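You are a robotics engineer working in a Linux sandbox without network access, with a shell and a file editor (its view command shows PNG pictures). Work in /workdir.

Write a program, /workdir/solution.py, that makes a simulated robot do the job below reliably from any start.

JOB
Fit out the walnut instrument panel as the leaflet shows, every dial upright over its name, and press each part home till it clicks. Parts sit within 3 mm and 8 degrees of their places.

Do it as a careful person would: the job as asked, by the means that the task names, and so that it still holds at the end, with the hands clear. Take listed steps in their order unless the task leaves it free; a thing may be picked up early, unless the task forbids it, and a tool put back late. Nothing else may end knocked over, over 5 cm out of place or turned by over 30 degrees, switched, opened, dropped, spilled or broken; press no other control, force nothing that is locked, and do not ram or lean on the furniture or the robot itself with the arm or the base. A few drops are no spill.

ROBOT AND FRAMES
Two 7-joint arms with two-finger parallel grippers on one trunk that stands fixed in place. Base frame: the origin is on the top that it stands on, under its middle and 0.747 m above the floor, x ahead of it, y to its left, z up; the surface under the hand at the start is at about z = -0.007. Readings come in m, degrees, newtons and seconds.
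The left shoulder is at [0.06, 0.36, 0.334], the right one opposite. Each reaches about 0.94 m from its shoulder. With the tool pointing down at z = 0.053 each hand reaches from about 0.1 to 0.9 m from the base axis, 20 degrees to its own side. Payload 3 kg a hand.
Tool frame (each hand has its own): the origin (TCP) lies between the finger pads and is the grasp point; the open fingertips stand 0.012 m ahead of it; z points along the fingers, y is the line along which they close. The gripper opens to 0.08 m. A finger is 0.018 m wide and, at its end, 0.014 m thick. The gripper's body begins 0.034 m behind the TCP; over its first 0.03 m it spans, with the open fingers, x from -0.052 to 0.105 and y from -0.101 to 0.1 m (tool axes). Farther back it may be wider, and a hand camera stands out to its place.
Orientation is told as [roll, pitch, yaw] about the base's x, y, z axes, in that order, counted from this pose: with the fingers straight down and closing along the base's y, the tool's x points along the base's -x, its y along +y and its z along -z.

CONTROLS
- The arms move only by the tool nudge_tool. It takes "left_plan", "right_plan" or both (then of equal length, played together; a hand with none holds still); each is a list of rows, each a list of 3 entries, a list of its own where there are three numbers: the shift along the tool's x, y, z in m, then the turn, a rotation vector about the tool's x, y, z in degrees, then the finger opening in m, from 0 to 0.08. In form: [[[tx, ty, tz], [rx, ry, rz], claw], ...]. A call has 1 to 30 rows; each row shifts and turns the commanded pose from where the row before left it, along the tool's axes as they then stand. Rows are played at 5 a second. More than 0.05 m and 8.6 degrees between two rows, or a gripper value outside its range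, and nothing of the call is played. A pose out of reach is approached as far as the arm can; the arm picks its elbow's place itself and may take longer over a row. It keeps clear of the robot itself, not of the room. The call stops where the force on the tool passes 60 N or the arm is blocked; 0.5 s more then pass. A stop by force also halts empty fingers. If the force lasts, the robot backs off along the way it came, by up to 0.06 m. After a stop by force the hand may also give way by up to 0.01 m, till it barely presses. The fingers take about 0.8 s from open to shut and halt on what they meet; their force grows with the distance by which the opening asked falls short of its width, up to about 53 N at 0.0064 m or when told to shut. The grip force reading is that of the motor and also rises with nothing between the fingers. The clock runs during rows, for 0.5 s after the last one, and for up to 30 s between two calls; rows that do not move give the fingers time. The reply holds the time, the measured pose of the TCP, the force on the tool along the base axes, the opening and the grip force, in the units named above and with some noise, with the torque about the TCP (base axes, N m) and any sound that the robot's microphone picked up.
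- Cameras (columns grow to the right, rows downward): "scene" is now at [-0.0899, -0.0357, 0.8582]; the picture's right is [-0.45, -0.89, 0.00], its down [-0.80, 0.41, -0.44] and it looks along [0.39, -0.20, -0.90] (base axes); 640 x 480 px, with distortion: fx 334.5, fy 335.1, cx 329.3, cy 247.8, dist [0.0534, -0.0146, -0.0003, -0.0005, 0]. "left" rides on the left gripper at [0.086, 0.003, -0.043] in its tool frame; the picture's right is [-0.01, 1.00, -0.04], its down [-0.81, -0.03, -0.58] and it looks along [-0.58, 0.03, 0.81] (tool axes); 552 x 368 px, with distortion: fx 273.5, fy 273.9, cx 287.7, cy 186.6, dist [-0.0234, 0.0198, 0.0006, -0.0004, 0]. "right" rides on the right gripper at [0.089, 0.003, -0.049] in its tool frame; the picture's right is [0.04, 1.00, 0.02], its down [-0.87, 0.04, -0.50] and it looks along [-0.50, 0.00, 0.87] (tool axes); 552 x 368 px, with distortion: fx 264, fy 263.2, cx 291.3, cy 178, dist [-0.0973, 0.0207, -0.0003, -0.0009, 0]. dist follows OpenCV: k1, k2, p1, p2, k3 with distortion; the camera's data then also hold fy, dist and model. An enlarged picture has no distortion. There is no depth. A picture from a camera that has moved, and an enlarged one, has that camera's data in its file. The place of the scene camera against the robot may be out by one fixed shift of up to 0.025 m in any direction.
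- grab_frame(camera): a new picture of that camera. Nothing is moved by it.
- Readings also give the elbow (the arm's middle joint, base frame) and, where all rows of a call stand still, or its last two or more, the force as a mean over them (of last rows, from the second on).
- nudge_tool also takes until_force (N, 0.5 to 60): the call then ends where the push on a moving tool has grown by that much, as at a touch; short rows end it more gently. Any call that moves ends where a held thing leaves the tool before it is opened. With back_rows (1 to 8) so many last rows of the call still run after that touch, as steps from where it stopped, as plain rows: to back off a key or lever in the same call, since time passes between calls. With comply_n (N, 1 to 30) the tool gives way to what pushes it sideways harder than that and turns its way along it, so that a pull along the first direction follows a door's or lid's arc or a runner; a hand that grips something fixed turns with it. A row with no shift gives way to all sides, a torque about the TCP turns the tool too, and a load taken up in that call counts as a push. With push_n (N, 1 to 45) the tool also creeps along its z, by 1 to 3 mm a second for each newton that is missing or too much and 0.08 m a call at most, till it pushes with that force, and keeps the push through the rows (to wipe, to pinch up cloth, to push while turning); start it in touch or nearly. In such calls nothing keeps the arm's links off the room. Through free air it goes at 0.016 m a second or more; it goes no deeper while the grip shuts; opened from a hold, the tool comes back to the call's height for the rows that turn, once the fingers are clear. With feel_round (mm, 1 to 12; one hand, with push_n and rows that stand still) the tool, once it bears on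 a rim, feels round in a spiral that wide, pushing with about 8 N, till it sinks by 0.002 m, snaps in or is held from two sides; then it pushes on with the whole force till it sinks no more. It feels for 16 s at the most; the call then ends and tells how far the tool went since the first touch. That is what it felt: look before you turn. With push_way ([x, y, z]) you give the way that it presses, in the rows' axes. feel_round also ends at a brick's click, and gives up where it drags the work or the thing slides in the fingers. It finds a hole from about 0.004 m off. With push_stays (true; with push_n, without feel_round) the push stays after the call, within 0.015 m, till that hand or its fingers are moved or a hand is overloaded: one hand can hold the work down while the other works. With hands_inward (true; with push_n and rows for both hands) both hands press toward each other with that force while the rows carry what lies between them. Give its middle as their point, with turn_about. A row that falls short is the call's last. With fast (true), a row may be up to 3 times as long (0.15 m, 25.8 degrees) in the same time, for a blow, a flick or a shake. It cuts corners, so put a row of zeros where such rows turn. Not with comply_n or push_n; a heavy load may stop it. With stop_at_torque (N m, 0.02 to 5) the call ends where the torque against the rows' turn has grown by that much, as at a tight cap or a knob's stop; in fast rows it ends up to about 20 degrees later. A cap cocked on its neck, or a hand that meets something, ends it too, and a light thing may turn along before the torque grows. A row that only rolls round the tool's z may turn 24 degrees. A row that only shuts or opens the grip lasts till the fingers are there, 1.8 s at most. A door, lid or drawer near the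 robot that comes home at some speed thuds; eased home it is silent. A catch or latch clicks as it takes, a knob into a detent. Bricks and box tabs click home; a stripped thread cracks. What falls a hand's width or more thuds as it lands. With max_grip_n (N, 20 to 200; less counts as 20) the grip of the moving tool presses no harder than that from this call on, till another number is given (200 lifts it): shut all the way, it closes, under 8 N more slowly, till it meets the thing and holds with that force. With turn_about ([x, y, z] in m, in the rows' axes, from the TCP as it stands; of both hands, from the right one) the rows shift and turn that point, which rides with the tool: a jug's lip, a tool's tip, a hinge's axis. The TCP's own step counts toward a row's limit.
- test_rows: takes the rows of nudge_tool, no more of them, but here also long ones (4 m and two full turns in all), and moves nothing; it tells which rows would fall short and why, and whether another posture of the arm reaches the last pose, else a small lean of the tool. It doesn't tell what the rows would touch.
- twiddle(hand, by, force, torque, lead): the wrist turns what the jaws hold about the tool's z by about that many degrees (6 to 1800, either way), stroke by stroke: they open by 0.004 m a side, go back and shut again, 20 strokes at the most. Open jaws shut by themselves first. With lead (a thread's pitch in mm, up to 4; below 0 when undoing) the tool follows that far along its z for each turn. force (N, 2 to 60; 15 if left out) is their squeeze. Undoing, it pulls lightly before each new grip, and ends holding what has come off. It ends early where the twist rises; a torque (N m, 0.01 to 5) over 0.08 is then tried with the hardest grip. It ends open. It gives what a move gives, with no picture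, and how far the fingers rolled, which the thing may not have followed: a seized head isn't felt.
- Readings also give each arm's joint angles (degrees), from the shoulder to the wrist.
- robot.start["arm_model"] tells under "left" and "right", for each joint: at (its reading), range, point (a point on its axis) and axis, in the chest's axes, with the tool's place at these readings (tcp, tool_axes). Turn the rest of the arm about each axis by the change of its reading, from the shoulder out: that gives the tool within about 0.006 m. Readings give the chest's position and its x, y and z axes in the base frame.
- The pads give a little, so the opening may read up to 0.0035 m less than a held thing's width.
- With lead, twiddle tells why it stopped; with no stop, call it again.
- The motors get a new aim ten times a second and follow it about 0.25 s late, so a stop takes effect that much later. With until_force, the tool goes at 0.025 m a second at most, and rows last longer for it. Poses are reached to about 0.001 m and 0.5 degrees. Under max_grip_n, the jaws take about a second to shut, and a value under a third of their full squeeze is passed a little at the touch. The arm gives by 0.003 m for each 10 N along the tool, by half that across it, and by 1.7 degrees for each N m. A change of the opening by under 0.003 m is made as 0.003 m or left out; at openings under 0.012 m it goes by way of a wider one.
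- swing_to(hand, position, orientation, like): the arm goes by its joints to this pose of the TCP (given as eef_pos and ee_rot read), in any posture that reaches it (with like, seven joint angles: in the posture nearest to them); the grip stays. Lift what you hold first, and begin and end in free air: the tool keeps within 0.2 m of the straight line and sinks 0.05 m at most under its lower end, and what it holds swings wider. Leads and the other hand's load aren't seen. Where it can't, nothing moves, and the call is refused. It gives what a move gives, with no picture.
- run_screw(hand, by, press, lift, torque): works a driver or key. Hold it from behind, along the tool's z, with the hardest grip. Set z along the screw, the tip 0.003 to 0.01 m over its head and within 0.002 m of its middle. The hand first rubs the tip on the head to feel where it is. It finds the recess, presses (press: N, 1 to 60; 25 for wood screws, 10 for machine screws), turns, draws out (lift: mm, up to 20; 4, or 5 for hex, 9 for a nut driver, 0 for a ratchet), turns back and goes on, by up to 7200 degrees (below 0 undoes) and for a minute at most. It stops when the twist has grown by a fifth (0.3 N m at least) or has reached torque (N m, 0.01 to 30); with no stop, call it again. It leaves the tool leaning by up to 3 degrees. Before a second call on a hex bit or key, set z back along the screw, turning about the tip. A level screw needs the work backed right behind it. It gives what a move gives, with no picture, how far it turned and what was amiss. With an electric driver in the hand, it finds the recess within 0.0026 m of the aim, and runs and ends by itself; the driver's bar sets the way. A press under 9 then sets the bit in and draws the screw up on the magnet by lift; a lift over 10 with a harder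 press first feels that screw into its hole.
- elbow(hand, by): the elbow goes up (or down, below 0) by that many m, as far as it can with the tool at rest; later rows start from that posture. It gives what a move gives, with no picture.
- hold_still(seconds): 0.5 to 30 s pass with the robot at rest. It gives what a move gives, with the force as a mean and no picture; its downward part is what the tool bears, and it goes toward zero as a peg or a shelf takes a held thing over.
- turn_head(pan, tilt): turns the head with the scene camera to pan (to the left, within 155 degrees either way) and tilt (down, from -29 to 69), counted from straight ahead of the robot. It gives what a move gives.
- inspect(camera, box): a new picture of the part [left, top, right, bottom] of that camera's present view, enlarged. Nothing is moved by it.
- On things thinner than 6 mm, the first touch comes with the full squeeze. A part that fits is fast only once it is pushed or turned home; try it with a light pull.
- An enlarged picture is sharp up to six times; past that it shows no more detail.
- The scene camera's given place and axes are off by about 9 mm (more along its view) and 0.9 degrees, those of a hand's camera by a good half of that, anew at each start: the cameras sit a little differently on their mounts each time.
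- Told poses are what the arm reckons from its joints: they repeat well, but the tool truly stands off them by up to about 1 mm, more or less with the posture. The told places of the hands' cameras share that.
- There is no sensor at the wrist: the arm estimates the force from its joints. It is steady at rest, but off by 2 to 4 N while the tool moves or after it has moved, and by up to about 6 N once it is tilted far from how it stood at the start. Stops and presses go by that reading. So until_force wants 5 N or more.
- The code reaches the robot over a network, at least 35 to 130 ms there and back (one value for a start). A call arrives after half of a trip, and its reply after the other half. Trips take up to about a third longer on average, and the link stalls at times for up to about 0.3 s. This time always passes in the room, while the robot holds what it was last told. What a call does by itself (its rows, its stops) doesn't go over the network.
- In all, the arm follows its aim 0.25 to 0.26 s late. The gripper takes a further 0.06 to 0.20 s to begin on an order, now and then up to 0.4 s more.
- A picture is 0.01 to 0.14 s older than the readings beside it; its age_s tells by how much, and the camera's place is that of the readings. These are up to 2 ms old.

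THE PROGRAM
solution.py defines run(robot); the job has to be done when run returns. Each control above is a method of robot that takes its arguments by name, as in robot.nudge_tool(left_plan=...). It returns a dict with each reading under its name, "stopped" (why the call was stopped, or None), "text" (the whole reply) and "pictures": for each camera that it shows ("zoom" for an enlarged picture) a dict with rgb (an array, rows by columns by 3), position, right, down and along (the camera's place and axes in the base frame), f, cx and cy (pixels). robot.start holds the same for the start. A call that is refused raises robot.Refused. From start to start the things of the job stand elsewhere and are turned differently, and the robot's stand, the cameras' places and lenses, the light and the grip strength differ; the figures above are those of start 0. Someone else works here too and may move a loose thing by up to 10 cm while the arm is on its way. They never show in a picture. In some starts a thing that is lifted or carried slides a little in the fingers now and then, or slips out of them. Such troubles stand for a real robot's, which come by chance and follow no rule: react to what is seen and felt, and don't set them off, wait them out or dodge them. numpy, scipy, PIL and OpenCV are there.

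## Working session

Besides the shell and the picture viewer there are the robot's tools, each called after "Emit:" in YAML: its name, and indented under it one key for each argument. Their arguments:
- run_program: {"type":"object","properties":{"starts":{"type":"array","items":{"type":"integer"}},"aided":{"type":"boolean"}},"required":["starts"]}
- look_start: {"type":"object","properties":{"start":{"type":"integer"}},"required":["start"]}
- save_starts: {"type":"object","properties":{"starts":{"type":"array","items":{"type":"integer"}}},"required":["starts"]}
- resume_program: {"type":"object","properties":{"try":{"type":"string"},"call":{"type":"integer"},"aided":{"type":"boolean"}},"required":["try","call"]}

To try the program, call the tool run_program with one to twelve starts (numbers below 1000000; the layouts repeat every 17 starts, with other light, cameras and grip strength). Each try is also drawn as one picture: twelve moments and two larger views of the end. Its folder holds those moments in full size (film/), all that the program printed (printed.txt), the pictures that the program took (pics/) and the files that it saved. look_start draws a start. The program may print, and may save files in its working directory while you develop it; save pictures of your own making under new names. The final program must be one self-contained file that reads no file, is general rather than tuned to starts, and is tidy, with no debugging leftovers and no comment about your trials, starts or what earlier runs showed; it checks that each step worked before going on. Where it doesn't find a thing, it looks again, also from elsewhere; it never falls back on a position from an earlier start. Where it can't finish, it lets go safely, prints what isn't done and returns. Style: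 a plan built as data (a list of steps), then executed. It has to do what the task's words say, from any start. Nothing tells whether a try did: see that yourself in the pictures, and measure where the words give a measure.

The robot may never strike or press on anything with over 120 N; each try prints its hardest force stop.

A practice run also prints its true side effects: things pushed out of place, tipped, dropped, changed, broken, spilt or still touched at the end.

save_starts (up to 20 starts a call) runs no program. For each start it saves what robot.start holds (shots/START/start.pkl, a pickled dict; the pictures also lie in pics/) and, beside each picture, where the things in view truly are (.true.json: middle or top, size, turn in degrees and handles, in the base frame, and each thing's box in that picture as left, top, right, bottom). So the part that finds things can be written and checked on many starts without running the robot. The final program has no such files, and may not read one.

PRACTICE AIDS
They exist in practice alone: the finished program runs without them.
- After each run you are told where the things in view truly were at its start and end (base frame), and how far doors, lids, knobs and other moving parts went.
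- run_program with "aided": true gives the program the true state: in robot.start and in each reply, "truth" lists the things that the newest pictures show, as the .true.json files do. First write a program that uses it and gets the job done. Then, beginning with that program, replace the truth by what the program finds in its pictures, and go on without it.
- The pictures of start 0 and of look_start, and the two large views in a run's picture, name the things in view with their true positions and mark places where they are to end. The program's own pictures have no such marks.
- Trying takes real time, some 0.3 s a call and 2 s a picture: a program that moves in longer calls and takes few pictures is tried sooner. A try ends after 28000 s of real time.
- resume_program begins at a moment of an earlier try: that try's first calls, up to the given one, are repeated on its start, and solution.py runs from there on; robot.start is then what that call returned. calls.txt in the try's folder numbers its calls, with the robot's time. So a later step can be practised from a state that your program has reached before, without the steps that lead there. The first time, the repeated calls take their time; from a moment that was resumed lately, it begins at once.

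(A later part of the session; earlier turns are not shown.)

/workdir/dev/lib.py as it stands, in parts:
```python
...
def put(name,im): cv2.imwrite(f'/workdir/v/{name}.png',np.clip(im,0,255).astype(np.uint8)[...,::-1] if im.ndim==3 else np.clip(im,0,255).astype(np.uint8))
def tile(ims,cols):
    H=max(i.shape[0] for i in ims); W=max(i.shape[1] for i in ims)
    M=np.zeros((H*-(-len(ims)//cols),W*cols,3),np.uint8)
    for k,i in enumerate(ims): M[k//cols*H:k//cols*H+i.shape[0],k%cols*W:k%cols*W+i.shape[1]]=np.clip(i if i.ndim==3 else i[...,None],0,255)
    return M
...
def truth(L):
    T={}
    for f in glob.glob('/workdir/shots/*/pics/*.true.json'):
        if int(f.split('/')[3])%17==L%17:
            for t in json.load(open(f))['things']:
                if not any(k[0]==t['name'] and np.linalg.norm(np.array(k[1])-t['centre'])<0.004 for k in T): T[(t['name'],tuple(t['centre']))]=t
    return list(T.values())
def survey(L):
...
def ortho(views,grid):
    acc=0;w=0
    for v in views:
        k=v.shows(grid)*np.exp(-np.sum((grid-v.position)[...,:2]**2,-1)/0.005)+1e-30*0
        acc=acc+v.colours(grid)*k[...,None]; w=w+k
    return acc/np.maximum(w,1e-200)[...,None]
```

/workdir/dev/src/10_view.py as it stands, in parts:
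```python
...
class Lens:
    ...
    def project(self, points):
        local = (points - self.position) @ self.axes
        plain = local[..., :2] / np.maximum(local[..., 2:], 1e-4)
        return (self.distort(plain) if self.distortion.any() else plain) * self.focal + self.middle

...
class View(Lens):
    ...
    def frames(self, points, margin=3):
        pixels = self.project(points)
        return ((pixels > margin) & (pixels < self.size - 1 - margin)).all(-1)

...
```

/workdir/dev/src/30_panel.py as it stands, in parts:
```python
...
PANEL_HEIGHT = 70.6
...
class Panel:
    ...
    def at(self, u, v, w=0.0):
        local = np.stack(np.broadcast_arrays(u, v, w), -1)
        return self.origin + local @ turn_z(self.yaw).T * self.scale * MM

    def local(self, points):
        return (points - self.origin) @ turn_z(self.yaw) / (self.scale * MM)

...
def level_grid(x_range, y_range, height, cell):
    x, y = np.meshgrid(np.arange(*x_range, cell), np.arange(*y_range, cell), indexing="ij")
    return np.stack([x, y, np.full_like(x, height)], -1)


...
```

```bash
cd /workdir && cat dev/src/32_fit.py dev/src/33_search.py dev/src/35_stereo.py dev/src/40_room.py dev/src/70_job.py; cat dev/build.sh dev/lib.py
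```

```text
# ---------------------------------------------------------------- measuring a part

def polygon(piece, pixels):
    """Which of a piece's points make up its outline in a picture, in order."""
    return np.arange(len(pixels)) if piece.flat else cv2.convexHull(pixels.astype(np.float32), returnPoints=False).ravel()


def fill(image, pixels, value):
    cv2.fillPoly(image, [np.round(16 * np.clip(pixels, -2000, 2000)).astype(np.int32)], value, shift=4)


def visible_outline(pieces, pose, scale, view):
    """Rows of a point and a direction along the edges of a part that the view shows."""
    covered = np.zeros(view.size[::-1], np.uint8)
    rows = []
    for piece in pieces[::-1]:
        points = pose[0] + piece.points @ pose[1].T * scale * MM
        points = points[polygon(piece, view.project(points))]
        sides = np.roll(points, -1, 0) - points
        marks = np.r_[0, np.cumsum(np.linalg.norm(sides, axis=1))]
        along = np.arange(0.4 * MM, marks[-1], 1.2 * MM)
        side = np.searchsorted(marks, along) - 1
        samples = points[side] + unit(sides[side]) * (along - marks[side])[:, None]
        rows.append(np.hstack([samples, unit(sides[side])])[look_up(covered, view.project(samples)) == 0])
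        fill(covered, view.project(points), 255)
    return np.vstack(rows)


# ---------------------------------------------------------------- finding the parts

CELL = 1.25     # nominal millimetres in a cell of a map of the bench
CHANNELS = {"shade": slice(0, 1), "cast": slice(1, 4), "edge": slice(4, 6), "colour": slice(6, 9)}


def hue(colours):
    red, green, blue = np.moveaxis(np.array(colours, float), -1, 0)
    return np.degrees(np.arctan2(np.sqrt(3) * (green - blue), 2 * red - green - blue))


def traits(colours):
    """Per cell, whatever the light: the fine shading, the colour's cast and the direction of an edge."""
    light = cv2.GaussianBlur(np.log(colours + 25), (0, 0), 0.6)
    grey = light.mean(-1)
    down, across = np.gradient(light, axis=(0, 1))
    a, b, mixed = (down * down).sum(-1), (across * across).sum(-1), (down * across).sum(-1)
    edge = np.dstack([a - b, 2 * mixed]) / (a + b + 0.06 ** 2)[..., None]
    return np.dstack([grey - cv2.GaussianBlur(grey, (0, 0), 2.5), light - grey[..., None], edge, colours]).astype(np.float32)


def portrait(kind, yaw):
    """The traits of a part as seen from straight above."""
    half = int(max(np.hypot(*piece.points[:, :2].T).max() for piece in kind.pieces) / CELL) + 3
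    image = np.full((8 * half + 4, 8 * half + 4, 3), kind.ground, np.uint8)
    for piece in kind.pieces:
        pixels = ((piece.points @ turn_z(yaw).T)[:, 1::-1] / CELL + half) * 4 + 1.5
        fill(image, pixels[polygon(piece, pixels)], piece.colour)
    small = cv2.resize(image, None, fx=0.25, fy=0.25, interpolation=cv2.INTER_AREA).astype(np.float32)
    return traits(cv2.GaussianBlur(small, (0, 0), 0.5))


def bench_map(views, grid):
    """The traits on a level grid, mostly from the views that look straight down on each cell."""
    total, weights = 0.0, 1e-12
    for view in views:
        weight = ndimage.binary_erosion(view.shows(grid), iterations=2) * unit(view.position - grid)[..., 2] ** 30
        total, weights = total + traits(view.colours(grid, 0.6)) * weight[..., None], weights + weight[..., None]
    return (total / weights).astype(np.float32)


def likeness(bench, pattern, cues):
    """How well a portrait matches the map round each cell, up to about 1."""
    def match(channels, method):
        return cv2.matchTemplate(bench[..., channels].copy(), pattern[..., channels].copy(), method)

    scores = [match(CHANNELS[cue], cv2.TM_CCOEFF_NORMED) for cue in cues]
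    scores.append(np.tanh(1.2 * match(CHANNELS["edge"], cv2.TM_CCORR) / np.sum(pattern[..., CHANNELS["edge"]] ** 2)))
    return np.pad(np.prod(np.maximum(scores, 0), 0) ** (1 / len(scores)), len(pattern) // 2)


def sightings(kind, bench, grid, count=8):
    """The places where a part of this kind may stand, as (score, middle of its top, turn on the grid)."""
    yaws = np.arange(0, max(kind.symmetry, 1), 12.0)
    scores = np.array([likeness(bench, portrait(kind, yaw), kind.cues) for yaw in yaws])
    best = scores.max(0)
    peaks = np.argwhere((best == ndimage.maximum_filter(best, 15)) & (best > 0.3))
    found = []
    for peak in sorted(map(tuple, peaks), key=lambda peak: -best[peak])[:count]:
        score, yaw = best[peak], yaws[scores[:, peak[0], peak[1]].argmax()]
        if kind.tint:
            row, column = np.round(peak + turn_z(yaw)[:2, 1] * kind.tint[1] / CELL).astype(int)
            colour = bench[row - 2:row + 3, column - 2:column + 3, CHANNELS["colour"]].mean((0, 1))
            score *= np.exp(-(wrap(hue(colour) - hue(kind.tint[0])) / 60) ** 2)
        found.append((float(score), grid[peak], yaw))
    return sorted(found, key=lambda sighting: -sighting[0])
# ---------------------------------------------------------------- what stands on the bench

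def contrast(view):
    """The picture's fine detail, whatever the exposure."""
    light = np.log(view.smooth(0.8) + 25)
    return light - cv2.GaussianBlur(light, (0, 0), 2.5)


def pixel_grid(view):
    return np.stack(np.meshgrid(*map(np.arange, view.size)), -1).astype(float)


def edge_points(view, others, table):
    """Points in the room for the edges of a view: each at the height where the other views agree."""
    rays = view.rays(pixel_grid(view))
    detail = contrast(view)
    energy = np.sqrt(cv2.blur((detail ** 2).mean(-1), (3, 3)))
    usable = ndimage.binary_erosion(view.past_fingers(rays), iterations=6) & (rays[..., 2] < -0.5)
    usable &= energy > max(0.012, 2.5 * np.median(energy))
    rows, columns = (3 * index for index in np.nonzero(usable[::3, ::3]))
    down, across = (step.ravel() for step in np.mgrid[-4:5:2, -4:5:2])
    window = rows[:, None] + down, columns[:, None] + across
    patch = unit(detail[window].reshape(len(rows), -1))
    fan = rays[rows[:, None] + [0, 1, 0], columns[:, None] + [0, 0, 1]]
    fan = fan / -fan[..., 2:]
    above = view.position[2] - table
    drops = 1 / np.linspace(1 / (above + 0.02), 1 / (above - 0.33), 90)
    scores = np.full((len(others), len(drops), len(rows)), np.nan, np.float32)
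    for score, other in zip(scores, others):
        image = contrast(other)
        shown = ndimage.binary_erosion(other.past_fingers(other.rays(pixel_grid(other))), iterations=5).astype(np.float32)
        for index, drop in enumerate(drops):
            pixels = other.project(view.position + fan * drop).astype(np.float32)
            inside = look_up(shown, pixels[:, 0]) > 0.5
            middle, below, beside = np.moveaxis(pixels[inside, :, None], 1, 0)
            seen = look_up(image, middle + down[:, None] * (below - middle) + across[:, None] * (beside - middle))
            score[index, inside] = np.einsum("ij,ij->i", unit(seen.reshape(len(seen), 75)), patch[inside])
    ranked = -np.sort(-np.nan_to_num(scores, nan=0.45), axis=0)
    merit = ranked[:3].mean(0)
    best = merit.argmax(0)
    rival = np.where(np.abs(np.arange(len(drops))[:, None] - best) > 4, merit, -1).max(0)
    sure = (merit.max(0) > 0.7) & (1 - merit.max(0) < 0.7 * (1 - rival))
    return (view.position + fan[:, 0] * drops[best, None])[sure]


def standing_points(views, table):
    """Points on whatever rises above the table, each found from at least two views."""
    clouds = []
    for view in views:
        others = sorted(views, key=lambda other: np.linalg.norm(other.position - view.position))
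        others = [other for other in others if np.linalg.norm(other.position - view.position) > 0.03][:4]
        points = edge_points(view, others, table)
        clouds.append(points[points[:, 2] > table + 0.012])
    points = np.vstack(clouds)
    counts = [cKDTree(cloud).query_ball_point(points, 0.012, return_length=True) for cloud in clouds]
    return points[(np.array(counts) >= 3).sum(0) >= 2]


# ---------------------------------------------------------------- free room

def hand_boxes(eye, opening):
    """The gripper as boxes (low corner, high corner) in tool axes, mirrored in y."""
    y = opening / 2
    return np.array([[[-0.009, y, -0.008], [0.009, y + 0.015, 0.012]],
                     [[-0.0105, y + 0.008, -0.017], [0.0105, y + 0.021, -0.008]],
                     [[-0.0105, y + 0.01, -0.035], [0.0105, y + 0.027, -0.017]],
                     [[-0.022, 0, -0.115], [0.022, 0.103, -0.034]],
                     [[-0.053, 0, -0.11], [0, 0.018, -0.044]],
                     [[0, 0, -0.11], [eye[0] + 0.028, 0.021, eye[2] + 0.008]],
                     [[-0.07, 0, -0.29], [0.07, 0.085, -0.108]]])


def clearance(points, pose, boxes, posture=None):
    """The least distance from the points to the gripper and, given its posture, the forearm."""
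    local = (points - pose[0]) @ pose[1]
    local[:, 1] = np.abs(local[:, 1])
    local = local[(np.abs(local[:, 0]) < 0.17) & (local[:, 1] < 0.15) & (local[:, 2] < 0.12)][:, None]
    outside = np.maximum(boxes[:, 0] - local, local - boxes[:, 1])
    gaps = np.linalg.norm(np.maximum(outside, 0), axis=-1) + np.minimum(outside.max(-1, initial=-1), 0)
    least = gaps.min(initial=0.04)
    if posture is not None:
        elbow, wrist, _ = posture
        aside = 0.055 * unit(np.cross(UP, elbow - wrist))
        balls = [wrist + share * (elbow - wrist) + side * aside
                 for share in np.linspace(0, 1, 8) for side in ((-1, 0, 1) if share < 0.35 else (0,))]
        tall = points[points[:, 2] > min(wrist[2], elbow[2]) - 0.11]
        least = min(least, np.linalg.norm(tall[:, None] - balls, axis=-1).min(initial=1) - 0.07)
    return float(least)


def level_route(limb, start, goal):
    """Poses from start to goal that keep off the arm's own shoulder and turn the way the wrist allows."""
    ends = np.array([limb.flange(pose) - limb.shoulder for pose in (start, goal)])[:, :2]
    angles = np.array([tool_angles(pose[1]) for pose in (start, goal)])
    easy = -45 * np.sign(limb.shoulder[1])
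    angles[:, 0] = easy + wrap(angles[:, 0] - np.degrees(np.arctan2(ends[:, 1], ends[:, 0])) - easy)
    count = int(max(np.linalg.norm(ends[1] - ends[0]) / 0.015, np.ptp(angles, axis=0).max() / 6)) + 2
    radii = np.minimum(np.linalg.norm(ends, axis=1), 0.34)
    poses = []
    for share in np.linspace(0, 1, count):
        blend = np.array([1 - share, share])
        spot = blend @ ends
        spot = unit(spot) * max(np.linalg.norm(spot), blend @ radii)
        yaw, pitch, roll = blend @ angles
        axes = tool_axes(yaw + np.degrees(np.arctan2(spot[1], spot[0])), pitch, roll)
        position = np.r_[limb.shoulder[:2] + spot + limb.length * axes[:2, 2], blend @ [start[0][2], goal[0][2]]]
        poses.append((position, axes))
    return poses


def arched(poses, lifts):
    """The poses raised into one arch that gives each at least its lift."""
    heights = np.array([pose[0][2] for pose in poses])
    needed = ndimage.maximum_filter1d(np.where(np.array(lifts) > 0, heights + lifts, 0), 5)
    needed = np.maximum(needed, heights)
    arch = np.minimum(np.maximum.accumulate(needed), np.maximum.accumulate(needed[::-1])[::-1])
    return [raised(pose, lift) for pose, lift in zip(poses, arch - heights)]


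# ---------------------------------------------------------------- the work

ABOVE_ALL = 0.38


class Fitter:
    def __init__(self, robot):
        self.arms = Arms(robot)
        self.panel = None
        self.views = []

    def travel(self, hand, goal, settle=2):
        poses = level_route(self.arms.limb[hand], self.arms.aim[hand], goal)
        poses = arched(poses, [max(0, ABOVE_ALL - pose[0][2]) for pose in poses])
        ok = self.arms.move(hand, poses[0], poses, goal, settle=settle)
        post=self.arms.limb[hand].posture(goal)
        if not ok or post is None or abs(post[0][2]-self.arms.reading[hand+'_elbow'][2])>0.03: print(hand, goal[0].round(2), ok, self.arms.joints(hand), post and post[2].round())
        return ok

    def park(self, hand):
        self.travel(hand, (np.array([0.31, 0.43 * SIDE[hand], 0.70]), tool_axes(0, 18)))

    def within_reach(self, hand, pose, radius=0.6):
        limb = self.arms.limb[hand]
        out = (limb.flange(pose) - limb.shoulder) * [1, 1, 0]
        return pose[0] + unit(out) * np.clip(np.linalg.norm(out), 0.3, radius) - out, pose[1]

    def survey(self):
        arms = self.arms
        spots = []
        for hand in sorted(HANDS, key=lambda hand: -SIDE[hand] * arms.pose(hand)[0][1]):
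            self.park(hand)
            self.views.append(arms.picture(hand))
            spots.append(spot_panel(self.views[-1]))
        score, panel = max(spots, key=lambda spot: spot[0])
        print(round(score,2), panel)
        self.panel = panel
        self.wide, self.near, self.cal = {}, {}, []
        for hand in HANDS:
            side = -SIDE[hand]
            self.wide[hand], self.near[hand] = [], []
            for u, v, pitch in ((360, -70, 22), (260, -70, 22), (260, 30, 20), (360, 30, 20), (360, 130, 12), (260, 130, 12)):
                axes = tool_axes(panel.yaw + 90, pitch)
                eye = panel.at(side * u, v) * [1, 1, 0] + 0.54 * UP
                self.travel(hand, self.within_reach(hand, (eye - axes @ arms.eye[hand], axes)))
                self.wide[hand].append(arms.picture(hand))
                middle = 1.25 * v + 35
                self.near[hand].append(arms.enlarged(hand, panel.at(side * np.array([150, 500, 150, 500]), middle + np.array([-150, -150, 150, 150]), -40)))
            shoulder = arms.limb[hand].shoulder
            middle = min((-90, 0, 90), key=lambda u: abs(np.linalg.norm((panel.at(u, 0) - shoulder)[:2]) - 0.45))
            corners = panel.at(middle + np.array([-125, 125, -125, 125]), np.array([-85, -85, 85, 85]))
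            for turn, pitch, distance in ((-50, 22, 0.42), (10, 10, 0.4), (70, 22, 0.42)):
                axes = tool_axes(panel.yaw + 90 + side * turn, pitch)
                self.travel(hand, self.within_reach(hand, arms.sighting(hand, panel.at(middle, 0), distance, axes), 0.68))
                self.cal.append(arms.enlarged(hand, corners))
            for turn in (80, 15, -50):
                pose = self.within_reach(hand,(panel.at(middle, -30, 0) + 0.09 * UP, tool_axes(panel.yaw + 90 + side * turn, 0)),0.74)
                if not arms.move(hand, pose, settle=2): print('short', arms.reading['text'][-330:-100])
                self.cal.append(arms.picture(hand))
                self.cal.append(arms.enlarged(hand, panel.at(middle + np.array([-85, 85, -85, 85]), np.array([-75, -75, 20, 20]))))
            self.park(hand)
#!/bin/bash
cd /workdir; cat dev/src/*.py "$@" > solution.py; python3 -m py_compile solution.py && rm -rf __pycache__
import glob,pickle,json,os,time,sys
for _f in sorted(glob.glob('/workdir/dev/src/*.py')): exec(compile(open(_f).read(),_f,'exec'))
np.set_printoptions(precision=4,suppress=True,linewidth=170)
def load(f): return pickle.load(open(f,'rb'))
def put(name,im): cv2.imwrite(f'/workdir/v/{name}.png',np.clip(im,0,255).astype(np.uint8)[...,::-1] if im.ndim==3 else np.clip(im,0,255).astype(np.uint8))
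def tile(ims,cols):
    H=max(i.shape[0] for i in ims); W=max(i.shape[1] for i in ims)
    M=np.zeros((H*-(-len(ims)//cols),W*cols,3),np.uint8)
    for k,i in enumerate(ims): M[k//cols*H:k//cols*H+i.shape[0],k%cols*W:k%cols*W+i.shape[1]]=np.clip(i if i.ndim==3 else i[...,None],0,255)
    return M
def mk(d):
    v=View.__new__(View); v.__dict__.update(d); return v
def last(): return sorted(glob.glob('/workdir/runs/*'))[-1]
def truth(L):
    T={}
    for f in glob.glob('/workdir/shots/*/pics/*.true.json'):
        if int(f.split('/')[3])%17==L%17:
            for t in json.load(open(f))['things']:
                if not any(k[0]==t['name'] and np.linalg.norm(np.array(k[1])-t['centre'])<0.004 for k in T): T[(t['name'],tuple(t['centre']))]=t
    return list(T.values())
def survey(L):
    d=load(glob.glob(f'/workdir/runs/01[123]_start{L}/survey.pkl')[0])
    for k in ('top','cal'): d[k]=[mk(v) for v in d[k]]
    for k in ('wide','near'): d[k]={h:[mk(v) for v in vs] for h,vs in d[k].items()}
    c=f'/workdir/v/cal{L}.pkl'
    if not os.path.exists(c):
        panel=Panel(**d['panel']); mounts={h:np.zeros(6) for h in HANDS}; log=[]
        high=d['cal'][0:3]+d['cal'][9:12]
        for doubt in (0.02,0.006,0.002):
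            panel,n=adjust(panel,mounts,high+(sum(d['near'].values(),[]) if doubt<0.01 else []),doubt); log.append(list(n.values()))
        m0={h:m.copy() for h,m in mounts.items()}; p0=panel
        for doubt in (0.004,0.0015):
            panel,n=adjust(panel,mounts,d['cal']+sum(d['near'].values(),[]),doubt); log.append(list(n.values()))
        print(L,log,'d',((panel.origin-p0.origin)*1000).round(1),[((mounts[h]-m0[h])[:3]*1000).round(1).tolist() for h in HANDS])
        pickle.dump((panel.__dict__,mounts),open(c,'wb'))
    p,d['mounts']=load(c); d['panel']=Panel(**p)
    for v in d['top']+d['cal']+sum(d['wide'].values(),[])+sum(d['near'].values(),[]): v.correct(d['mounts'][v.hand])
    return d
def ortho(views,grid):
    acc=0;w=0
    for v in views:
        k=v.shows(grid)*np.exp(-np.sum((grid-v.position)[...,:2]**2,-1)/0.005)+1e-30*0
        acc=acc+v.colours(grid)*k[...,None]; w=w+k
    return acc/np.maximum(w,1e-200)[...,None]
```

```bash
cd /workdir && cat dev/t8.py; echo ------; cat dev/t9.py; echo ------; cat dev/t11.py; echo -----; cat dev/x3.py; echo ----; cat dev/x5.py; echo; cat dev/x2.py
```

```text
exec(open('/workdir/dev/lib.py').read())
s=0.9322
def draw(v,pieces,pose,k=2,crop=True):
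    o=visible_outline(pieces,pose,s,v); px=v.project(o[:,:3])
    im=cv2.resize(np.clip(v.rgb*1.4,0,255).astype(np.uint8),None,fx=k,fy=k,interpolation=cv2.INTER_CUBIC)
    q=(px+.5)*k-.5
    for p in q: cv2.circle(im,tuple(np.round(p*16).astype(int)),20,(255,0,255),-1,cv2.LINE_AA,4)
    a=np.maximum(q.min(0)-25,0).astype(int); b=(q.max(0)+25).astype(int)
    im=im[a[1]:b[1],a[0]:b[0]][::-1,::-1]
    f=min(1,480/max(im.shape[:2])); return cv2.resize(im,None,fx=f,fy=f,interpolation=cv2.INTER_AREA)
def fit(views,pieces,pose,sig,reach=(12,6,3,3)):
    p0=pose; x=np.zeros(6)
    mkp=lambda x:(p0[0]+x[:3]*MM,turn_about(np.radians(x[3:]))@p0[1])
    E=[Edges(v,1.2) for v in views]
    for r in reach:
        pose=mkp(x); D=[]
        for e in E:
            o=visible_outline(pieces,pose,s,e.view); px,n=e.drawn(o); off,w=e.nearest(px,n,r)
            D.append((e.view,(o[:,:3]-pose[0])@pose[1],px+n*off[:,None],n,w))
        def res(x):
            p=mkp(x); return np.concatenate([x/sig]+[((v.project(p[0]+l@p[1].T)-t)*n).sum(1)*w for v,l,t,n,w in D])
        x=least_squares(res,x,loss='cauchy',f_scale=r/4).x
    return mkp(x),x
if __name__=='__main__':
    a=load('runs/017_start2/views.pkl'); a.update({k:v for k,v in load('runs/014_start2/views.pkl').items() if k.startswith('knob')}); d=load('runs/019_start2/views.pkl')
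    ims=[]
    for n,m,pieces,yaw,dep in (('gauge','water',gauge(44,BLUE),-100,9),('jewel','jewel',jewel(BLUE),0,14),('rocker','rocker',rocker(BLACK),-91,10),('ferrule','ferrule',FERRULE,0,8),('pull','pull',PULL,0,12),('knob','knob',KNOB,0,12)):
        vs=[mk(d[m][1]),mk(d[m][2]),mk(a[n+'_0'])]
        pose,x=fit(vs,pieces,(d[m][0],turn_z(yaw)),np.array([9,9,9,.01,.01,9]))
        ims+=[draw(v,pieces,pose) for v in vs[::2]]
        t=a[n+'_tcp']; v=mk(a[n+'_2'])
        p2,x2=fit([v],pieces,(t[0]+(dep*s-12)*MM*UP,turn_z(tool_angles(t[1])[0]+90)),np.array([1,1,9,1,1,.1]))
        ims.append(draw(v,pieces,p2)); print(n,x.round(2),'top',((pose[0][2]-0.0633)/s*1000+70.6).round(1),x2.round(2))
    put('a',tile(ims[:9],3)); put('b',tile(ims[9:],3))
------
exec(open('/workdir/dev/lib.py').read())
K={'left':[('fuel',FUEL,1),('oil',OIL,1),('water',WATER,1),('volt',VOLTS,1),('clock',CLOCK,1),('ferr',FERRULE,1),('pull',PULL,1)],
 'right':[('green w',JEWELS[0],2),('red w',JEWELS[1],1),('blue',JEWELS[2],1),('yellow',JEWELS[3],1),('orange',JEWELS[4],1),('black',ROCKERS[0],3),('red d',ROCKERS[1],1),('knob',KNOB,2)]}
res={}
for L in range(17):
    d=survey(L);P=d['panel'];T=truth(L);t0=time.time()
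    for h in HANDS:
        if L==11 and h=='right': continue
        g=level_grid((-540,-130) if h=='left' else (130,540),(-250,420),0,CELL); cache={}; F={}
        for name,kind,n in K[h]:
            grid=P.at(g[...,0],g[...,1],kind.stands-2-PANEL_HEIGHT)
            if kind.stands not in cache: cache[kind.stands]=bench_map(d['near'][h],grid)
            F[name]=sightings(kind,cache[kind.stands],grid,14)
        if h=='right': F['black']=[f for f in F['black'] if np.linalg.norm(f[1]-F['red d'][0][1])>0.005]
        sites=np.array([f[1][:2] for name,kind,n in K[h] for f in F[name][:n]])
        for name,kind,n in K[h]:
            f=F[name]; tt=[t for t in T if name in t['name']]
            f=f+[(0,np.zeros(3),0)]*3; err=[min(np.linalg.norm(p[1][:2]-t['centre'][:2]) for p in f[:n])*1000 for t in tt]
            other=max([p[0] for p in f if np.linalg.norm(sites-p[1][:2],axis=1).min()>0.03],default=0)
            res.setdefault(name,[]).append('%.0f/%.0f/%.0f%s'%(100*f[n-1][0],100*f[n][0] if len(f)>n else 0,100*other,'!L%d:%.0f'%(L,max(err)) if err and max(err)>2.5 else ''))
print(time.time()-t0)
for k,v in res.items(): print(k,' '.join(v))
------
exec(open('/workdir/dev/lib.py').read())
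ims=[]
for L in range(17):
    d=survey(L); P=d['panel']; pts=load(f'/workdir/v/pts{L}.pkl')
    loc=(pts-P.origin)@turn_z(P.yaw); loc[:,2]=pts[:,2]-P.table
    c=loc[(abs(loc[:,0])<0.3)&(loc[:,1]>0.1)&(loc[:,1]<0.39)&(loc[:,2]>0.02)]
    rng=np.random.default_rng(0); best=(0,)
    for tri in rng.choice(c,(400,3)):
        n=unit(np.cross(tri[1]-tri[0],tri[2]-tri[0])); n*=np.sign(n[2])
        if n[1]<-0.5:
            k=abs((c-tri[0])@n)<0.004
            if k.sum()>best[0]: best=(k.sum(),k)
    k=best[1]
    for _ in range(2):
        m=c[k].mean(0); n=np.linalg.svd(c[k]-m,full_matrices=False)[2][2]; n*=np.sign(n[2]); k=abs((c-m)@n)<0.004
    al=unit(np.cross(UP,n)); a=(c[k])@al
    g=level_grid((0.26,0.56),(0.34,0.56),0,0.002); pr=[]
    for h in HANDS:
        G=Panel(P.origin*[1,1,0]+P.table*UP,P.yaw,1000).at(-SIDE[h]*g[...,0],g[...,1])
        for v in d['wide'][h][-2:]:
            col=np.log(v.colours(G,1.0)+25); st=np.linalg.norm(np.gradient(col,axis=1),axis=-1)*v.shows(G)
            pr.append(g[0,np.median(st,0).argmax(),1])
    print(L,'s %.2f'%P.scale,k.sum(),len(c),'lean %.1f turn %.1f'%(np.degrees(np.arcsin(n[2])),np.degrees(np.arctan2(al[1],al[0]))),'w %.3f'%np.ptp(np.percentile(a,[.5,99.5])),'top %.3f'%np.percentile(c[k][:,2],99.7),'foot v %.3f'%(m@n/n[1]),'edge',np.round(pr,3))
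    im=np.zeros((300,600,3),np.uint8); o=loc[np.argsort(loc[:,2])]
    col=cv2.applyColorMap(np.clip(o[:,2]/0.3*255,0,255).astype(np.uint8)[:,None],cv2.COLORMAP_TURBO)[:,0,::-1]
    r=np.clip((0.5-o[:,1])/0.0027,0,298).astype(int); cc=np.clip(o[:,0]/0.0027+300,0,598).astype(int)
    im[r,cc]=col; im[r+1,cc]=col
    cv2.putText(im,str(L),(5,25),0,0.9,(255,255,0),2); ims.append(im)
put('a',tile(ims,3))
-----
import pickle
def run(robot):
    f=Fitter(robot); A=f.arms
    P=Panel(np.array([0.304,0.0144,0.0633]),-87.3188,0.9322); s=P.scale
    A.mount={'left': np.array([ 0.0036,  0.0044, -0.0021, -0.0025, -0.0036,  0.0014]), 'right': np.array([-0.0017, -0.0023, -0.006 , -0.0031,  0.0037,  0.0032])}
    out={}
    def keep(n,v):
        out[n]=v.__dict__; cv2.imwrite(n+'.png',v.rgb[::-1,::-1,::-1]); pickle.dump(out,open('views.pkl','wb'))
    def say(tag,h,ref=0):
        r=A.reading
        print(tag,'t',r['time'],'p',((A.pose(h)[0]-ref)*1000).round(1),'F',A.force(h),'w',A.width(h),r[h+'_grip_force'],(r['stopped'] or '')[:70],{k:v for k,v in r.items() if not k.startswith(('left_','right_','chest','head','pictures','text','time','stopped','truth','left joints','right joints'))})
    cube=np.array(list(itertools.product((-1,1),repeat=3)))
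    for h in ('left','right'): f.park(h)
    jobs=[('gauge','left',(0.463,0.321),44,9,27,DIAL_SEATS[1],42,90,0.078),
          ('jewel','right',(0.367,-0.285),42,14,0,JEWEL_SEATS[3],18,0,0.034),
          ('rocker','right',(0.431,-0.242),33,10,0,ROCKER_SEATS[2],22,0,0.04),
          ('ferrule','left',(0.539,0.420),49,8,10.5,CHOKE_SEAT,18,90,0.04),
          ('pull','left',(0.537,0.379),56,12,0,CHOKE_SEAT,44,90,0.04),
          ('knob','right',(0.5096,-0.295),17.8,12,11.5,KNOB_SEATS[1],25,0,0.044)]
    for name,h,xy,top,depth,rad,seat,below,yaw,op in jobs:
        o='left' if h=='right' else 'right'
        yaw*=-SIDE[h]
        T=np.r_[xy,P.table+top*s*MM]
        A.opening[h]=op
        ax=tool_axes(yaw)
        f.travel(h,(T+0.045*UP,ax))
        v=A.enlarged(h,T+cube*(0.035 if name=='gauge' else 0.02)); keep(name+'_0',v)
        if rad:
            px,share=Edges(v,1.5).centre(placed(circle(rad),T,np.eye(3),s),T,40)
            N=v.on_level(px,T[2]); print(name,'refined',((N-T)*1000).round(1),share); T=N
        G=T+(0.012-depth*s*MM)*UP
        A.move(h,(G,ax),step=0.02,settle=1); say('at',h,G)
        A.opening[h]=0; A.play(h,A.rest(h,1),(G,ax)); say('shut',h,G)
        keep(name+'_1',A.picture(h))
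        A.move(h,(G+0.08*UP,ax),step=0.02); say('lift',h,G)
        if A.width(h)<0.005: return
        S=np.array([0.56,0,0.45]); f.travel(h,(S,tool_axes(36*SIDE[h])))
        f.travel(o,A.sighting(o,S-0.025*UP,0.24,tool_axes(36*SIDE[h],-66)))
        keep(name+'_2',A.enlarged(o,S-0.025*UP+cube*0.03)); out[name+'_tcp']=A.pose(h)
        f.park(o)
        H=P.at(*seat,below+depth+8)+0.012*UP; ax=tool_axes(yaw+(P.yaw+91 if name=='rocker' else 0))
        f.travel(h,(H,ax)); ref=P.at(*seat); say('over',h,ref)
        keep(name+'_3',A.picture(h))
        A.move(h,(P.at(*seat,24 if name in('knob','pull') else 14)+0.012*UP,ax),step=0.004,until_force=8); say('down',h,ref)
        log=[]
        for k in range(40):
            A.reading=r=robot.nudge_tool(**{h+'_plan':[[[0,0,0.0015],[0,0,0],0]]})
            log.append('%.1f/%.0f%s'%((A.pose(h)[0]-ref)[2]*1000,A.force(h)[2],r.get('heard','')))
            if A.force(h)[2]>45 or r['stopped']: break
        print(' '.join(log)); say('end',h,ref)
        A.reading=robot.nudge_tool(**{h+'_plan':[[[0,0,-0.006],[0,0,0],0]]*2}); say('eased',h,ref)
        A.opening[h]=op; A.play(h,A.rest(h,1)); say('open',h,ref)
        A.move(h,raised(A.aim[h],0.045),step=0.02,settle=2)
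        keep(name+'_4',A.enlarged(h,P.at(*seat,10)+cube*(0.035 if name=='gauge' else 0.02)))
        f.park(h)
----
def run(robot):
    f=Fitter(Wrap(robot)); A=f.arms; A.reading=robot.start; A.aim={h:A.pose(h) for h in HANDS}
    print([k for k in robot.start if not k.startswith(('left','right'))])
    P=Panel(np.array([0.304,0.0144,0.0633]),-87.3188,0.9322); s=P.scale
    A.mount={'left': np.array([ 0.0036,  0.0044, -0.0021, -0.0025, -0.0036,  0.0014]), 'right': np.array([-0.0017, -0.0023, -0.006 , -0.0031,  0.0037,  0.0032])}
    cube=np.array(list(itertools.product((-1,1),repeat=3)))
    for name,h,seat,top,yaw,op in (('panel','right',(76,-8),0,0,0),('jewel','right',JEWEL_SEATS[3],14,0,0),('rocker','right',ROCKER_SEATS[2],13,0,0),
          ('panel','left',(-76,-8),0,-90,0),('gauge','left',DIAL_SEATS[1],10,-90,0.038),('pull','left',CHOKE_SEAT,26,-90,0)):
        if (name,h)==('panel','left'): f.park('right')
        A.opening[h]=op; ax=tool_axes(yaw); ref=P.at(*seat)
        f.travel(h,(P.at(*seat,top+15)+0.012*UP,ax)); A.move(h,(P.at(*seat,top+4)+0.012*UP,ax),step=0.01)
        log=[]
        for k in range(25):
            A.reading=r=robot.nudge_tool(**{h+'_plan':[[[0,0,0.0015],[0,0,0],op]]})
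            log.append('%.1f/%.0f%s'%((A.pose(h)[0]-ref)[2]*1000-12,A.force(h)[2],r.get('heard','')))
            if A.force(h)[2]>(12 if name=='panel' else 52) or r['stopped']: break
        print(name,h,' '.join(log),A.force(h),A.width(h))
        A.reading=robot.nudge_tool(**{h+'_plan':[[[0,0,-0.02],[0,0,0],op]]*3}); A.aim[h]=A.pose(h)

import pickle
def run(robot):
    f=Fitter(robot); f.survey()
    D=lambda L:[v.__dict__ for v in L]
    st={k:v for k,v in robot.start.items()}
    pickle.dump(dict(start=st,panel=f.panel.__dict__,top=D(f.views),wide={h:D(v) for h,v in f.wide.items()},near={h:D(v) for h,v in f.near.items()},cal=D(f.cal)),open('survey.pkl','wb'))
```

View /workdir/start0/pics/000_scene.png

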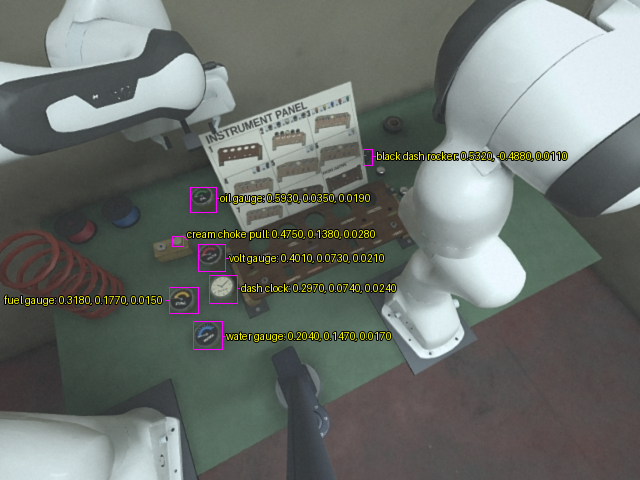

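```bash
cd /workdir && cat > dev/t12.py <<'E'
exec(open('/workdir/dev/lib.py').read())
d=survey(2)
ims=[d['top'][0].rgb,d['top'][1].rgb,d['cal'][1].rgb,d['cal'][10].rgb,d['near']['left'][3].rgb,d['near']['right'][3].rgb]
put('a',tile([i[::-1,::-1] for i in ims],2))
E
python3 dev/t12.py; ls v | head -80
```

```text
a.png
b.png
cal0.pkl
cal1.pkl
cal10.pkl
cal11.pkl
cal12.pkl
cal13.pkl
cal14.pkl
cal15.pkl
cal16.pkl
cal2.pkl
cal3.pkl
cal4.pkl
cal5.pkl
cal6.pkl
cal7.pkl
cal8.pkl
cal9.pkl
pts0.pkl
pts1.pkl
pts10.pkl
pts11.pkl
pts12.pkl
pts13.pkl
pts14.pkl
pts15.pkl
pts16.pkl
pts2.pkl
pts3.pkl
pts4.pkl
pts5.pkl
pts6.pkl
pts7.pkl
pts8.pkl
pts9.pkl
sc0.png
sc1.png
sc2.png
```

View /workdir/v/a.png

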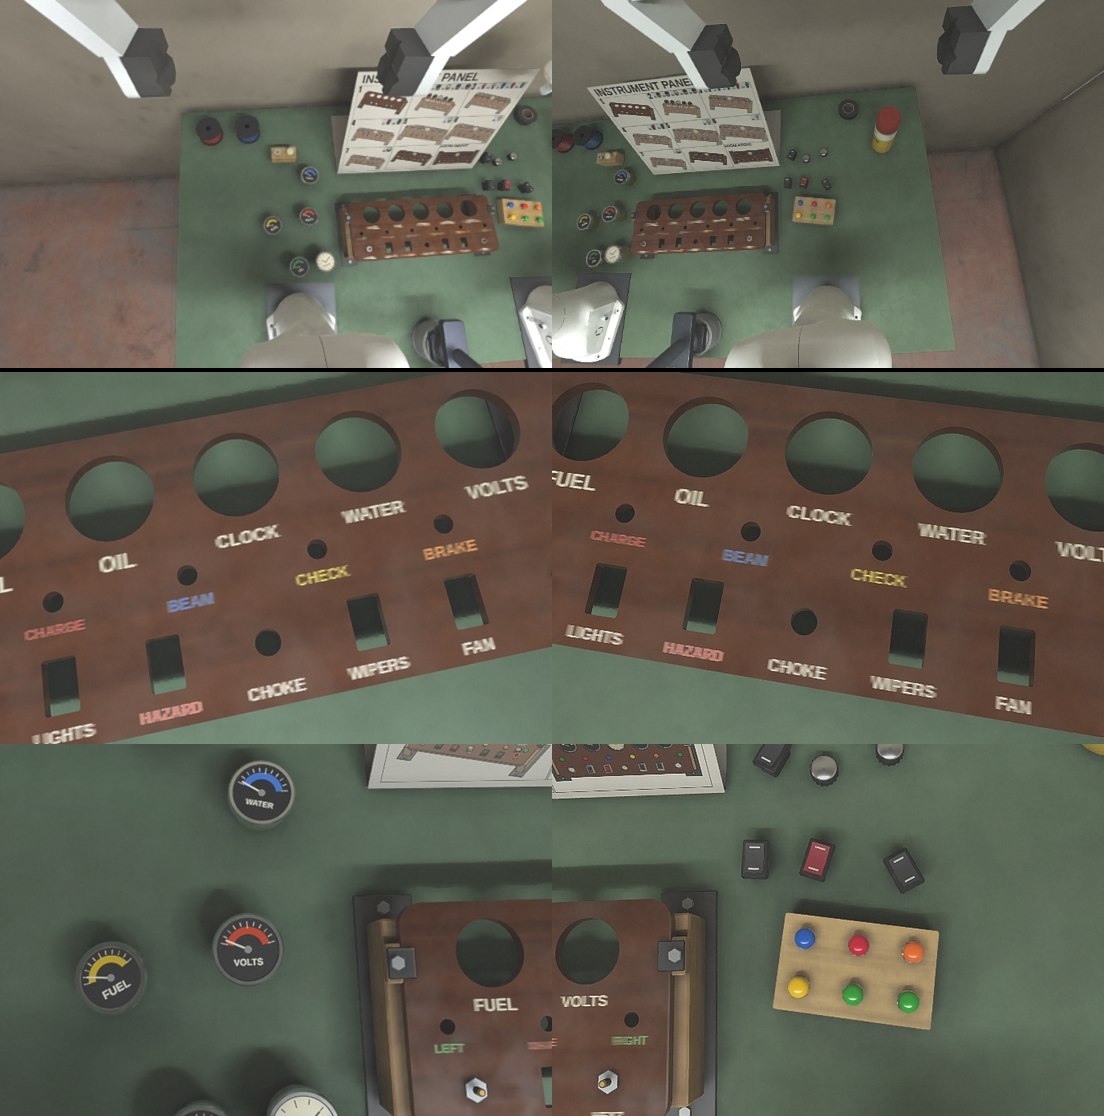

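```bash
cd /workdir && cat > dev/t12.py <<'E'
exec(open('/workdir/dev/lib.py').read())
names=set()
for L in range(17):
    for t in truth(L): names.add(t['name'])
print(names)
ims=[]
for L in (2,11,13,16,0,5):
    d=survey(L);P=d['panel'];T=truth(L)
    for h,key,H in (('left','choke',40),('right','warning',28)):
        tt=[t['centre'] for t in T if key in t['name'] or (key=='warning' and 'jewel' in t['name'])]
        if not tt: continue
        m=P.local(np.mean(tt,0))
        g=level_grid((-90,90),(-90,90),0,0.5)
        im=ortho(d['near'][h],P.at(m[0]+g[...,1],m[1]-g[...,0],H-PANEL_HEIGHT)).copy()
        cv2.putText(im,str(L),(5,25),0,0.8,(255,255,0),2); ims.append(im)
put('a',tile(ims,4))
E
python3 dev/t12.py
```

```text
{'chrome choke ferrule', 'water gauge', 'volt gauge', 'black dash rocker', 'dash clock', 'green warning jewel', 'fluted dash knob', 'blue warning jewel', 'orange warning jewel', 'oil gauge', 'red dash rocker', 'red warning jewel', 'cream choke pull', 'yellow warning jewel', 'fuel gauge'}
```

View /workdir/v/a.png

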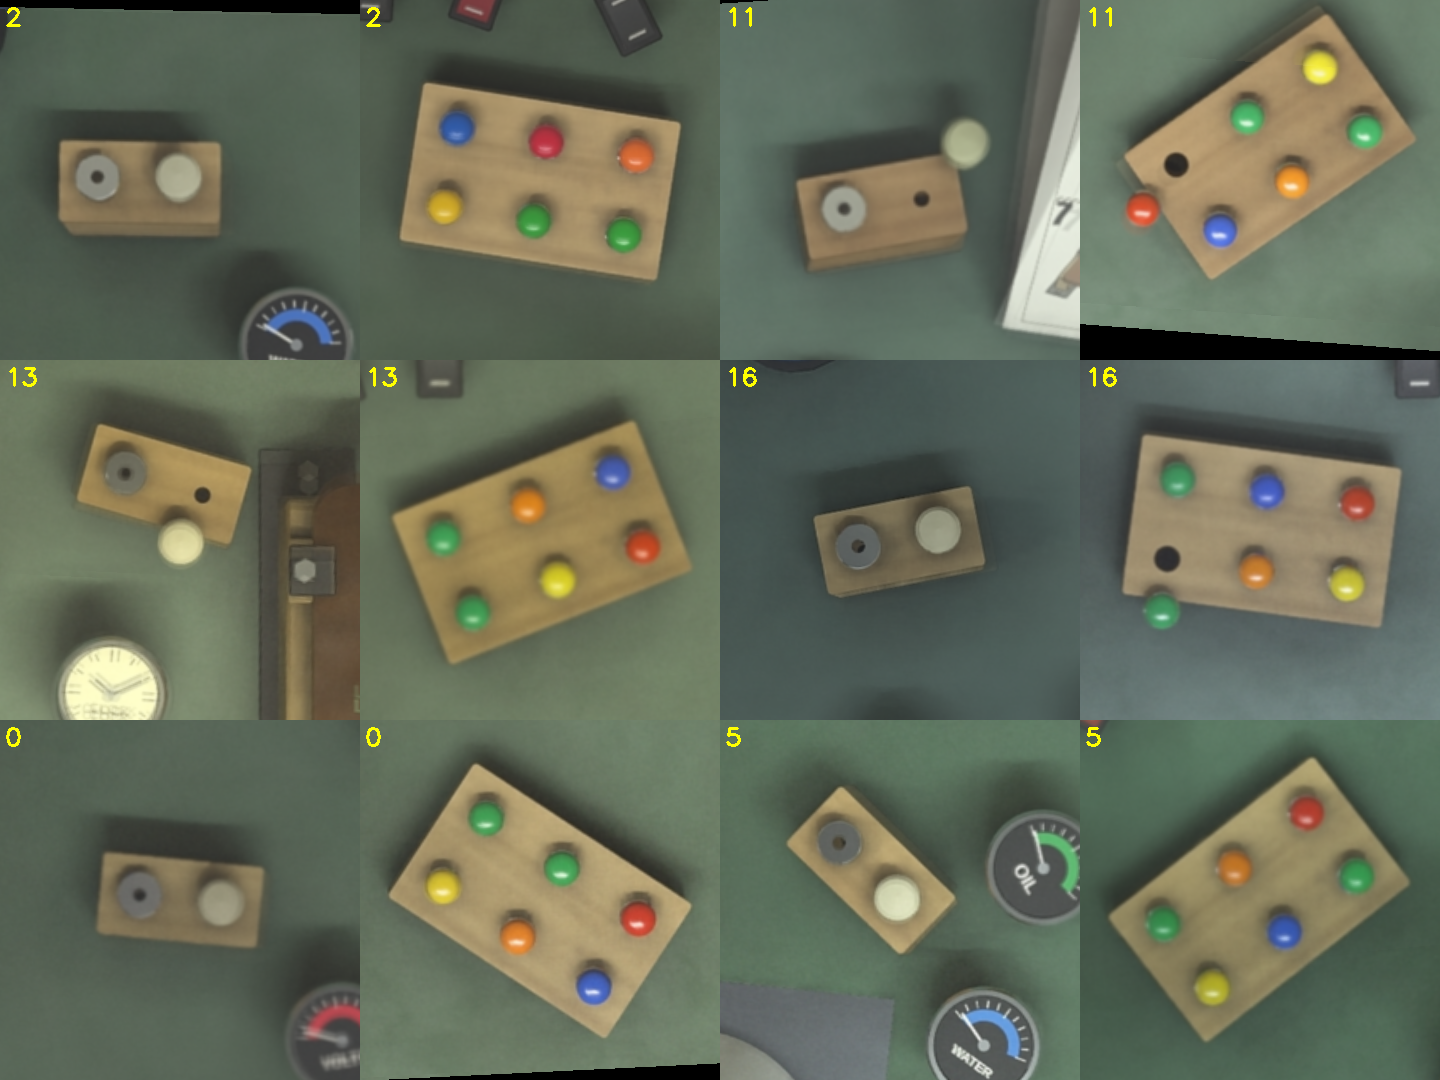

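```bash
cd /workdir && cat > dev/t12.py <<'E'
exec(open('/workdir/dev/lib.py').read())
ims=[]
for L in (11,13,16):
    d=survey(L);P=d['panel'];T=truth(L)
    for t in T:
        if 'jewel' in t['name'] or 'choke' in t['name']: print(L,round(P.scale,3),round(P.table,4),{k:v for k,v in t.items() if k!='box'})
    for h,key in (('left','pull'),('right','jewel')):
        tt=sorted([t for t in T if key in t['name']],key=lambda t:t['centre'][2])
        if not tt or (L,h) in ((13,'right'),(16,'left')): continue
        c=np.array(tt[0]['centre']); n=0
        for v in d['near'][h]:
            if v.frames(c,30) and n<4:
                p=v.project(c).astype(int); n+=1
                ims.append(cv2.resize(v.rgb[p[1]-30:p[1]+30,p[0]-30:p[0]+30][::-1,::-1],None,fx=5,fy=5,interpolation=cv2.INTER_CUBIC))
        ims+=[np.zeros((300,300,3))]*(4-n)
put('a',tile(ims,4))
E
python3 dev/t12.py
```

```text
11 0.963 -0.003 {'name': 'cream choke pull', 'centre': [0.611, -0.031, 0.028], 'size': [0.021, 0.021, 0.046], 'yaw': 34.0, 'tilt': 2, 'foot_top_z': [0.004, 0.051]}
11 0.963 -0.003 {'name': 'green warning jewel', 'centre': [0.226, -0.659, 0.021], 'size': [0.017, 0.017, 0.033], 'yaw': 173.0, 'tilt': 0, 'foot_top_z': [0.005, 0.037]}
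11 0.963 -0.003 {'name': 'red warning jewel', 'centre': [0.179, -0.609, 0.021], 'size': [0.017, 0.017, 0.033], 'yaw': -158.0, 'tilt': 3, 'foot_top_z': [0.004, 0.037]}
11 0.963 -0.003 {'name': 'blue warning jewel', 'centre': [0.169, -0.648, 0.021], 'size': [0.017, 0.017, 0.033], 'yaw': -178.0, 'tilt': 0, 'foot_top_z': [0.005, 0.037]}
11 0.963 -0.003 {'name': 'yellow warning jewel', 'centre': [0.252, -0.694, 0.021], 'size': [0.017, 0.017, 0.033], 'yaw': 79.0, 'tilt': 0, 'foot_top_z': [0.005, 0.037]}
11 0.963 -0.003 {'name': 'orange warning jewel', 'centre': [0.196, -0.682, 0.021], 'size': [0.017, 0.017, 0.033], 'yaw': -74.0, 'tilt': 0, 'foot_top_z': [0.005, 0.037]}
11 0.963 -0.003 {'name': 'green warning jewel', 'centre': [0.222, -0.717, 0.021], 'size': [0.017, 0.017, 0.033], 'yaw': -152.0, 'tilt': 0, 'foot_top_z': [0.005, 0.037]}
11 0.963 -0.003 {'name': 'chrome choke ferrule', 'centre': [0.58, 0.026, 0.031], 'size': [0.021, 0.021, 0.026], 'yaw': 51.0, 'tilt': 0, 'foot_top_z': [0.018, 0.044]}
13 1.036 -0.0099 {'name': 'cream choke pull', 'centre': [0.357, 0.117, 0.023], 'size': [0.023, 0.023, 0.05], 'yaw': 3.0, 'tilt': 4, 'foot_top_z': [-0.003, 0.049]}
13 1.036 -0.0099 {'name': 'green warning jewel', 'centre': [0.306, -0.527, 0.016], 'size': [0.019, 0.019, 0.035], 'yaw': 179.0, 'tilt': 0, 'foot_top_z': [-0.001, 0.034]}
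13 1.036 -0.0099 {'name': 'red warning jewel', 'centre': [0.305, -0.629, 0.016], 'size': [0.019, 0.019, 0.035], 'yaw': -72.0, 'tilt': 0, 'foot_top_z': [-0.001, 0.034]}
13 1.036 -0.0099 {'name': 'blue warning jewel', 'centre': [0.343, -0.612, 0.016], 'size': [0.019, 0.019, 0.035], 'yaw': 121.0, 'tilt': 0, 'foot_top_z': [-0.001, 0.034]}
13 1.036 -0.0099 {'name': 'yellow warning jewel', 'centre': [0.286, -0.586, 0.016], 'size': [0.019, 0.019, 0.035], 'yaw': -91.0, 'tilt': 0, 'foot_top_z': [-0.001, 0.034]}
13 1.036 -0.0099 {'name': 'orange warning jewel', 'centre': [0.324, -0.569, 0.016], 'size': [0.019, 0.019, 0.035], 'yaw': 144.0, 'tilt': 0, 'foot_top_z': [-0.001, 0.034]}
13 1.036 -0.0099 {'name': 'green warning jewel', 'centre': [0.268, -0.543, 0.016], 'size': [0.019, 0.019, 0.035], 'yaw': 52.0, 'tilt': 0, 'foot_top_z': [-0.001, 0.034]}
16 1.03 -0.0017 {'name': 'cream choke pull', 'centre': [0.514, 0.173, 0.032], 'size': [0.023, 0.023, 0.05], 'yaw': -15.0, 'tilt': 0, 'foot_top_z': [0.007, 0.057]}
16 1.03 -0.0017 {'name': 'green warning jewel', 'centre': [0.243, -0.526, 0.025], 'size': [0.019, 0.019, 0.035], 'yaw': 6.0, 'tilt': 0, 'foot_top_z': [0.007, 0.042]}
16 1.03 -0.0017 {'name': 'red warning jewel', 'centre': [0.228, -0.618, 0.025], 'size': [0.019, 0.019, 0.035], 'yaw': 110.0, 'tilt': 0, 'foot_top_z': [0.007, 0.042]}
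16 1.03 -0.0017 {'name': 'blue warning jewel', 'centre': [0.236, -0.572, 0.025], 'size': [0.019, 0.019, 0.035], 'yaw': -130.0, 'tilt': 0, 'foot_top_z': [0.007, 0.042]}
16 1.03 -0.0017 {'name': 'yellow warning jewel', 'centre': [0.187, -0.611, 0.025], 'size': [0.019, 0.019, 0.035], 'yaw': 125.0, 'tilt': 0, 'foot_top_z': [0.007, 0.042]}
16 1.03 -0.0017 {'name': 'orange warning jewel', 'centre': [0.195, -0.565, 0.025], 'size': [0.019, 0.019, 0.035], 'yaw': 55.0, 'tilt': 0, 'foot_top_z': [0.007, 0.042]}
16 1.03 -0.0017 {'name': 'green warning jewel', 'centre': [0.177, -0.515, 0.025], 'size': [0.019, 0.019, 0.035], 'yaw': -167.0, 'tilt': 0, 'foot_top_z': [0.007, 0.042]}
16 1.03 -0.0017 {'name': 'chrome choke ferrule', 'centre': [0.508, 0.214, 0.036], 'size': [0.023, 0.023, 0.028], 'yaw': 177.0, 'tilt': 0, 'foot_top_z': [0.022, 0.049]}
```

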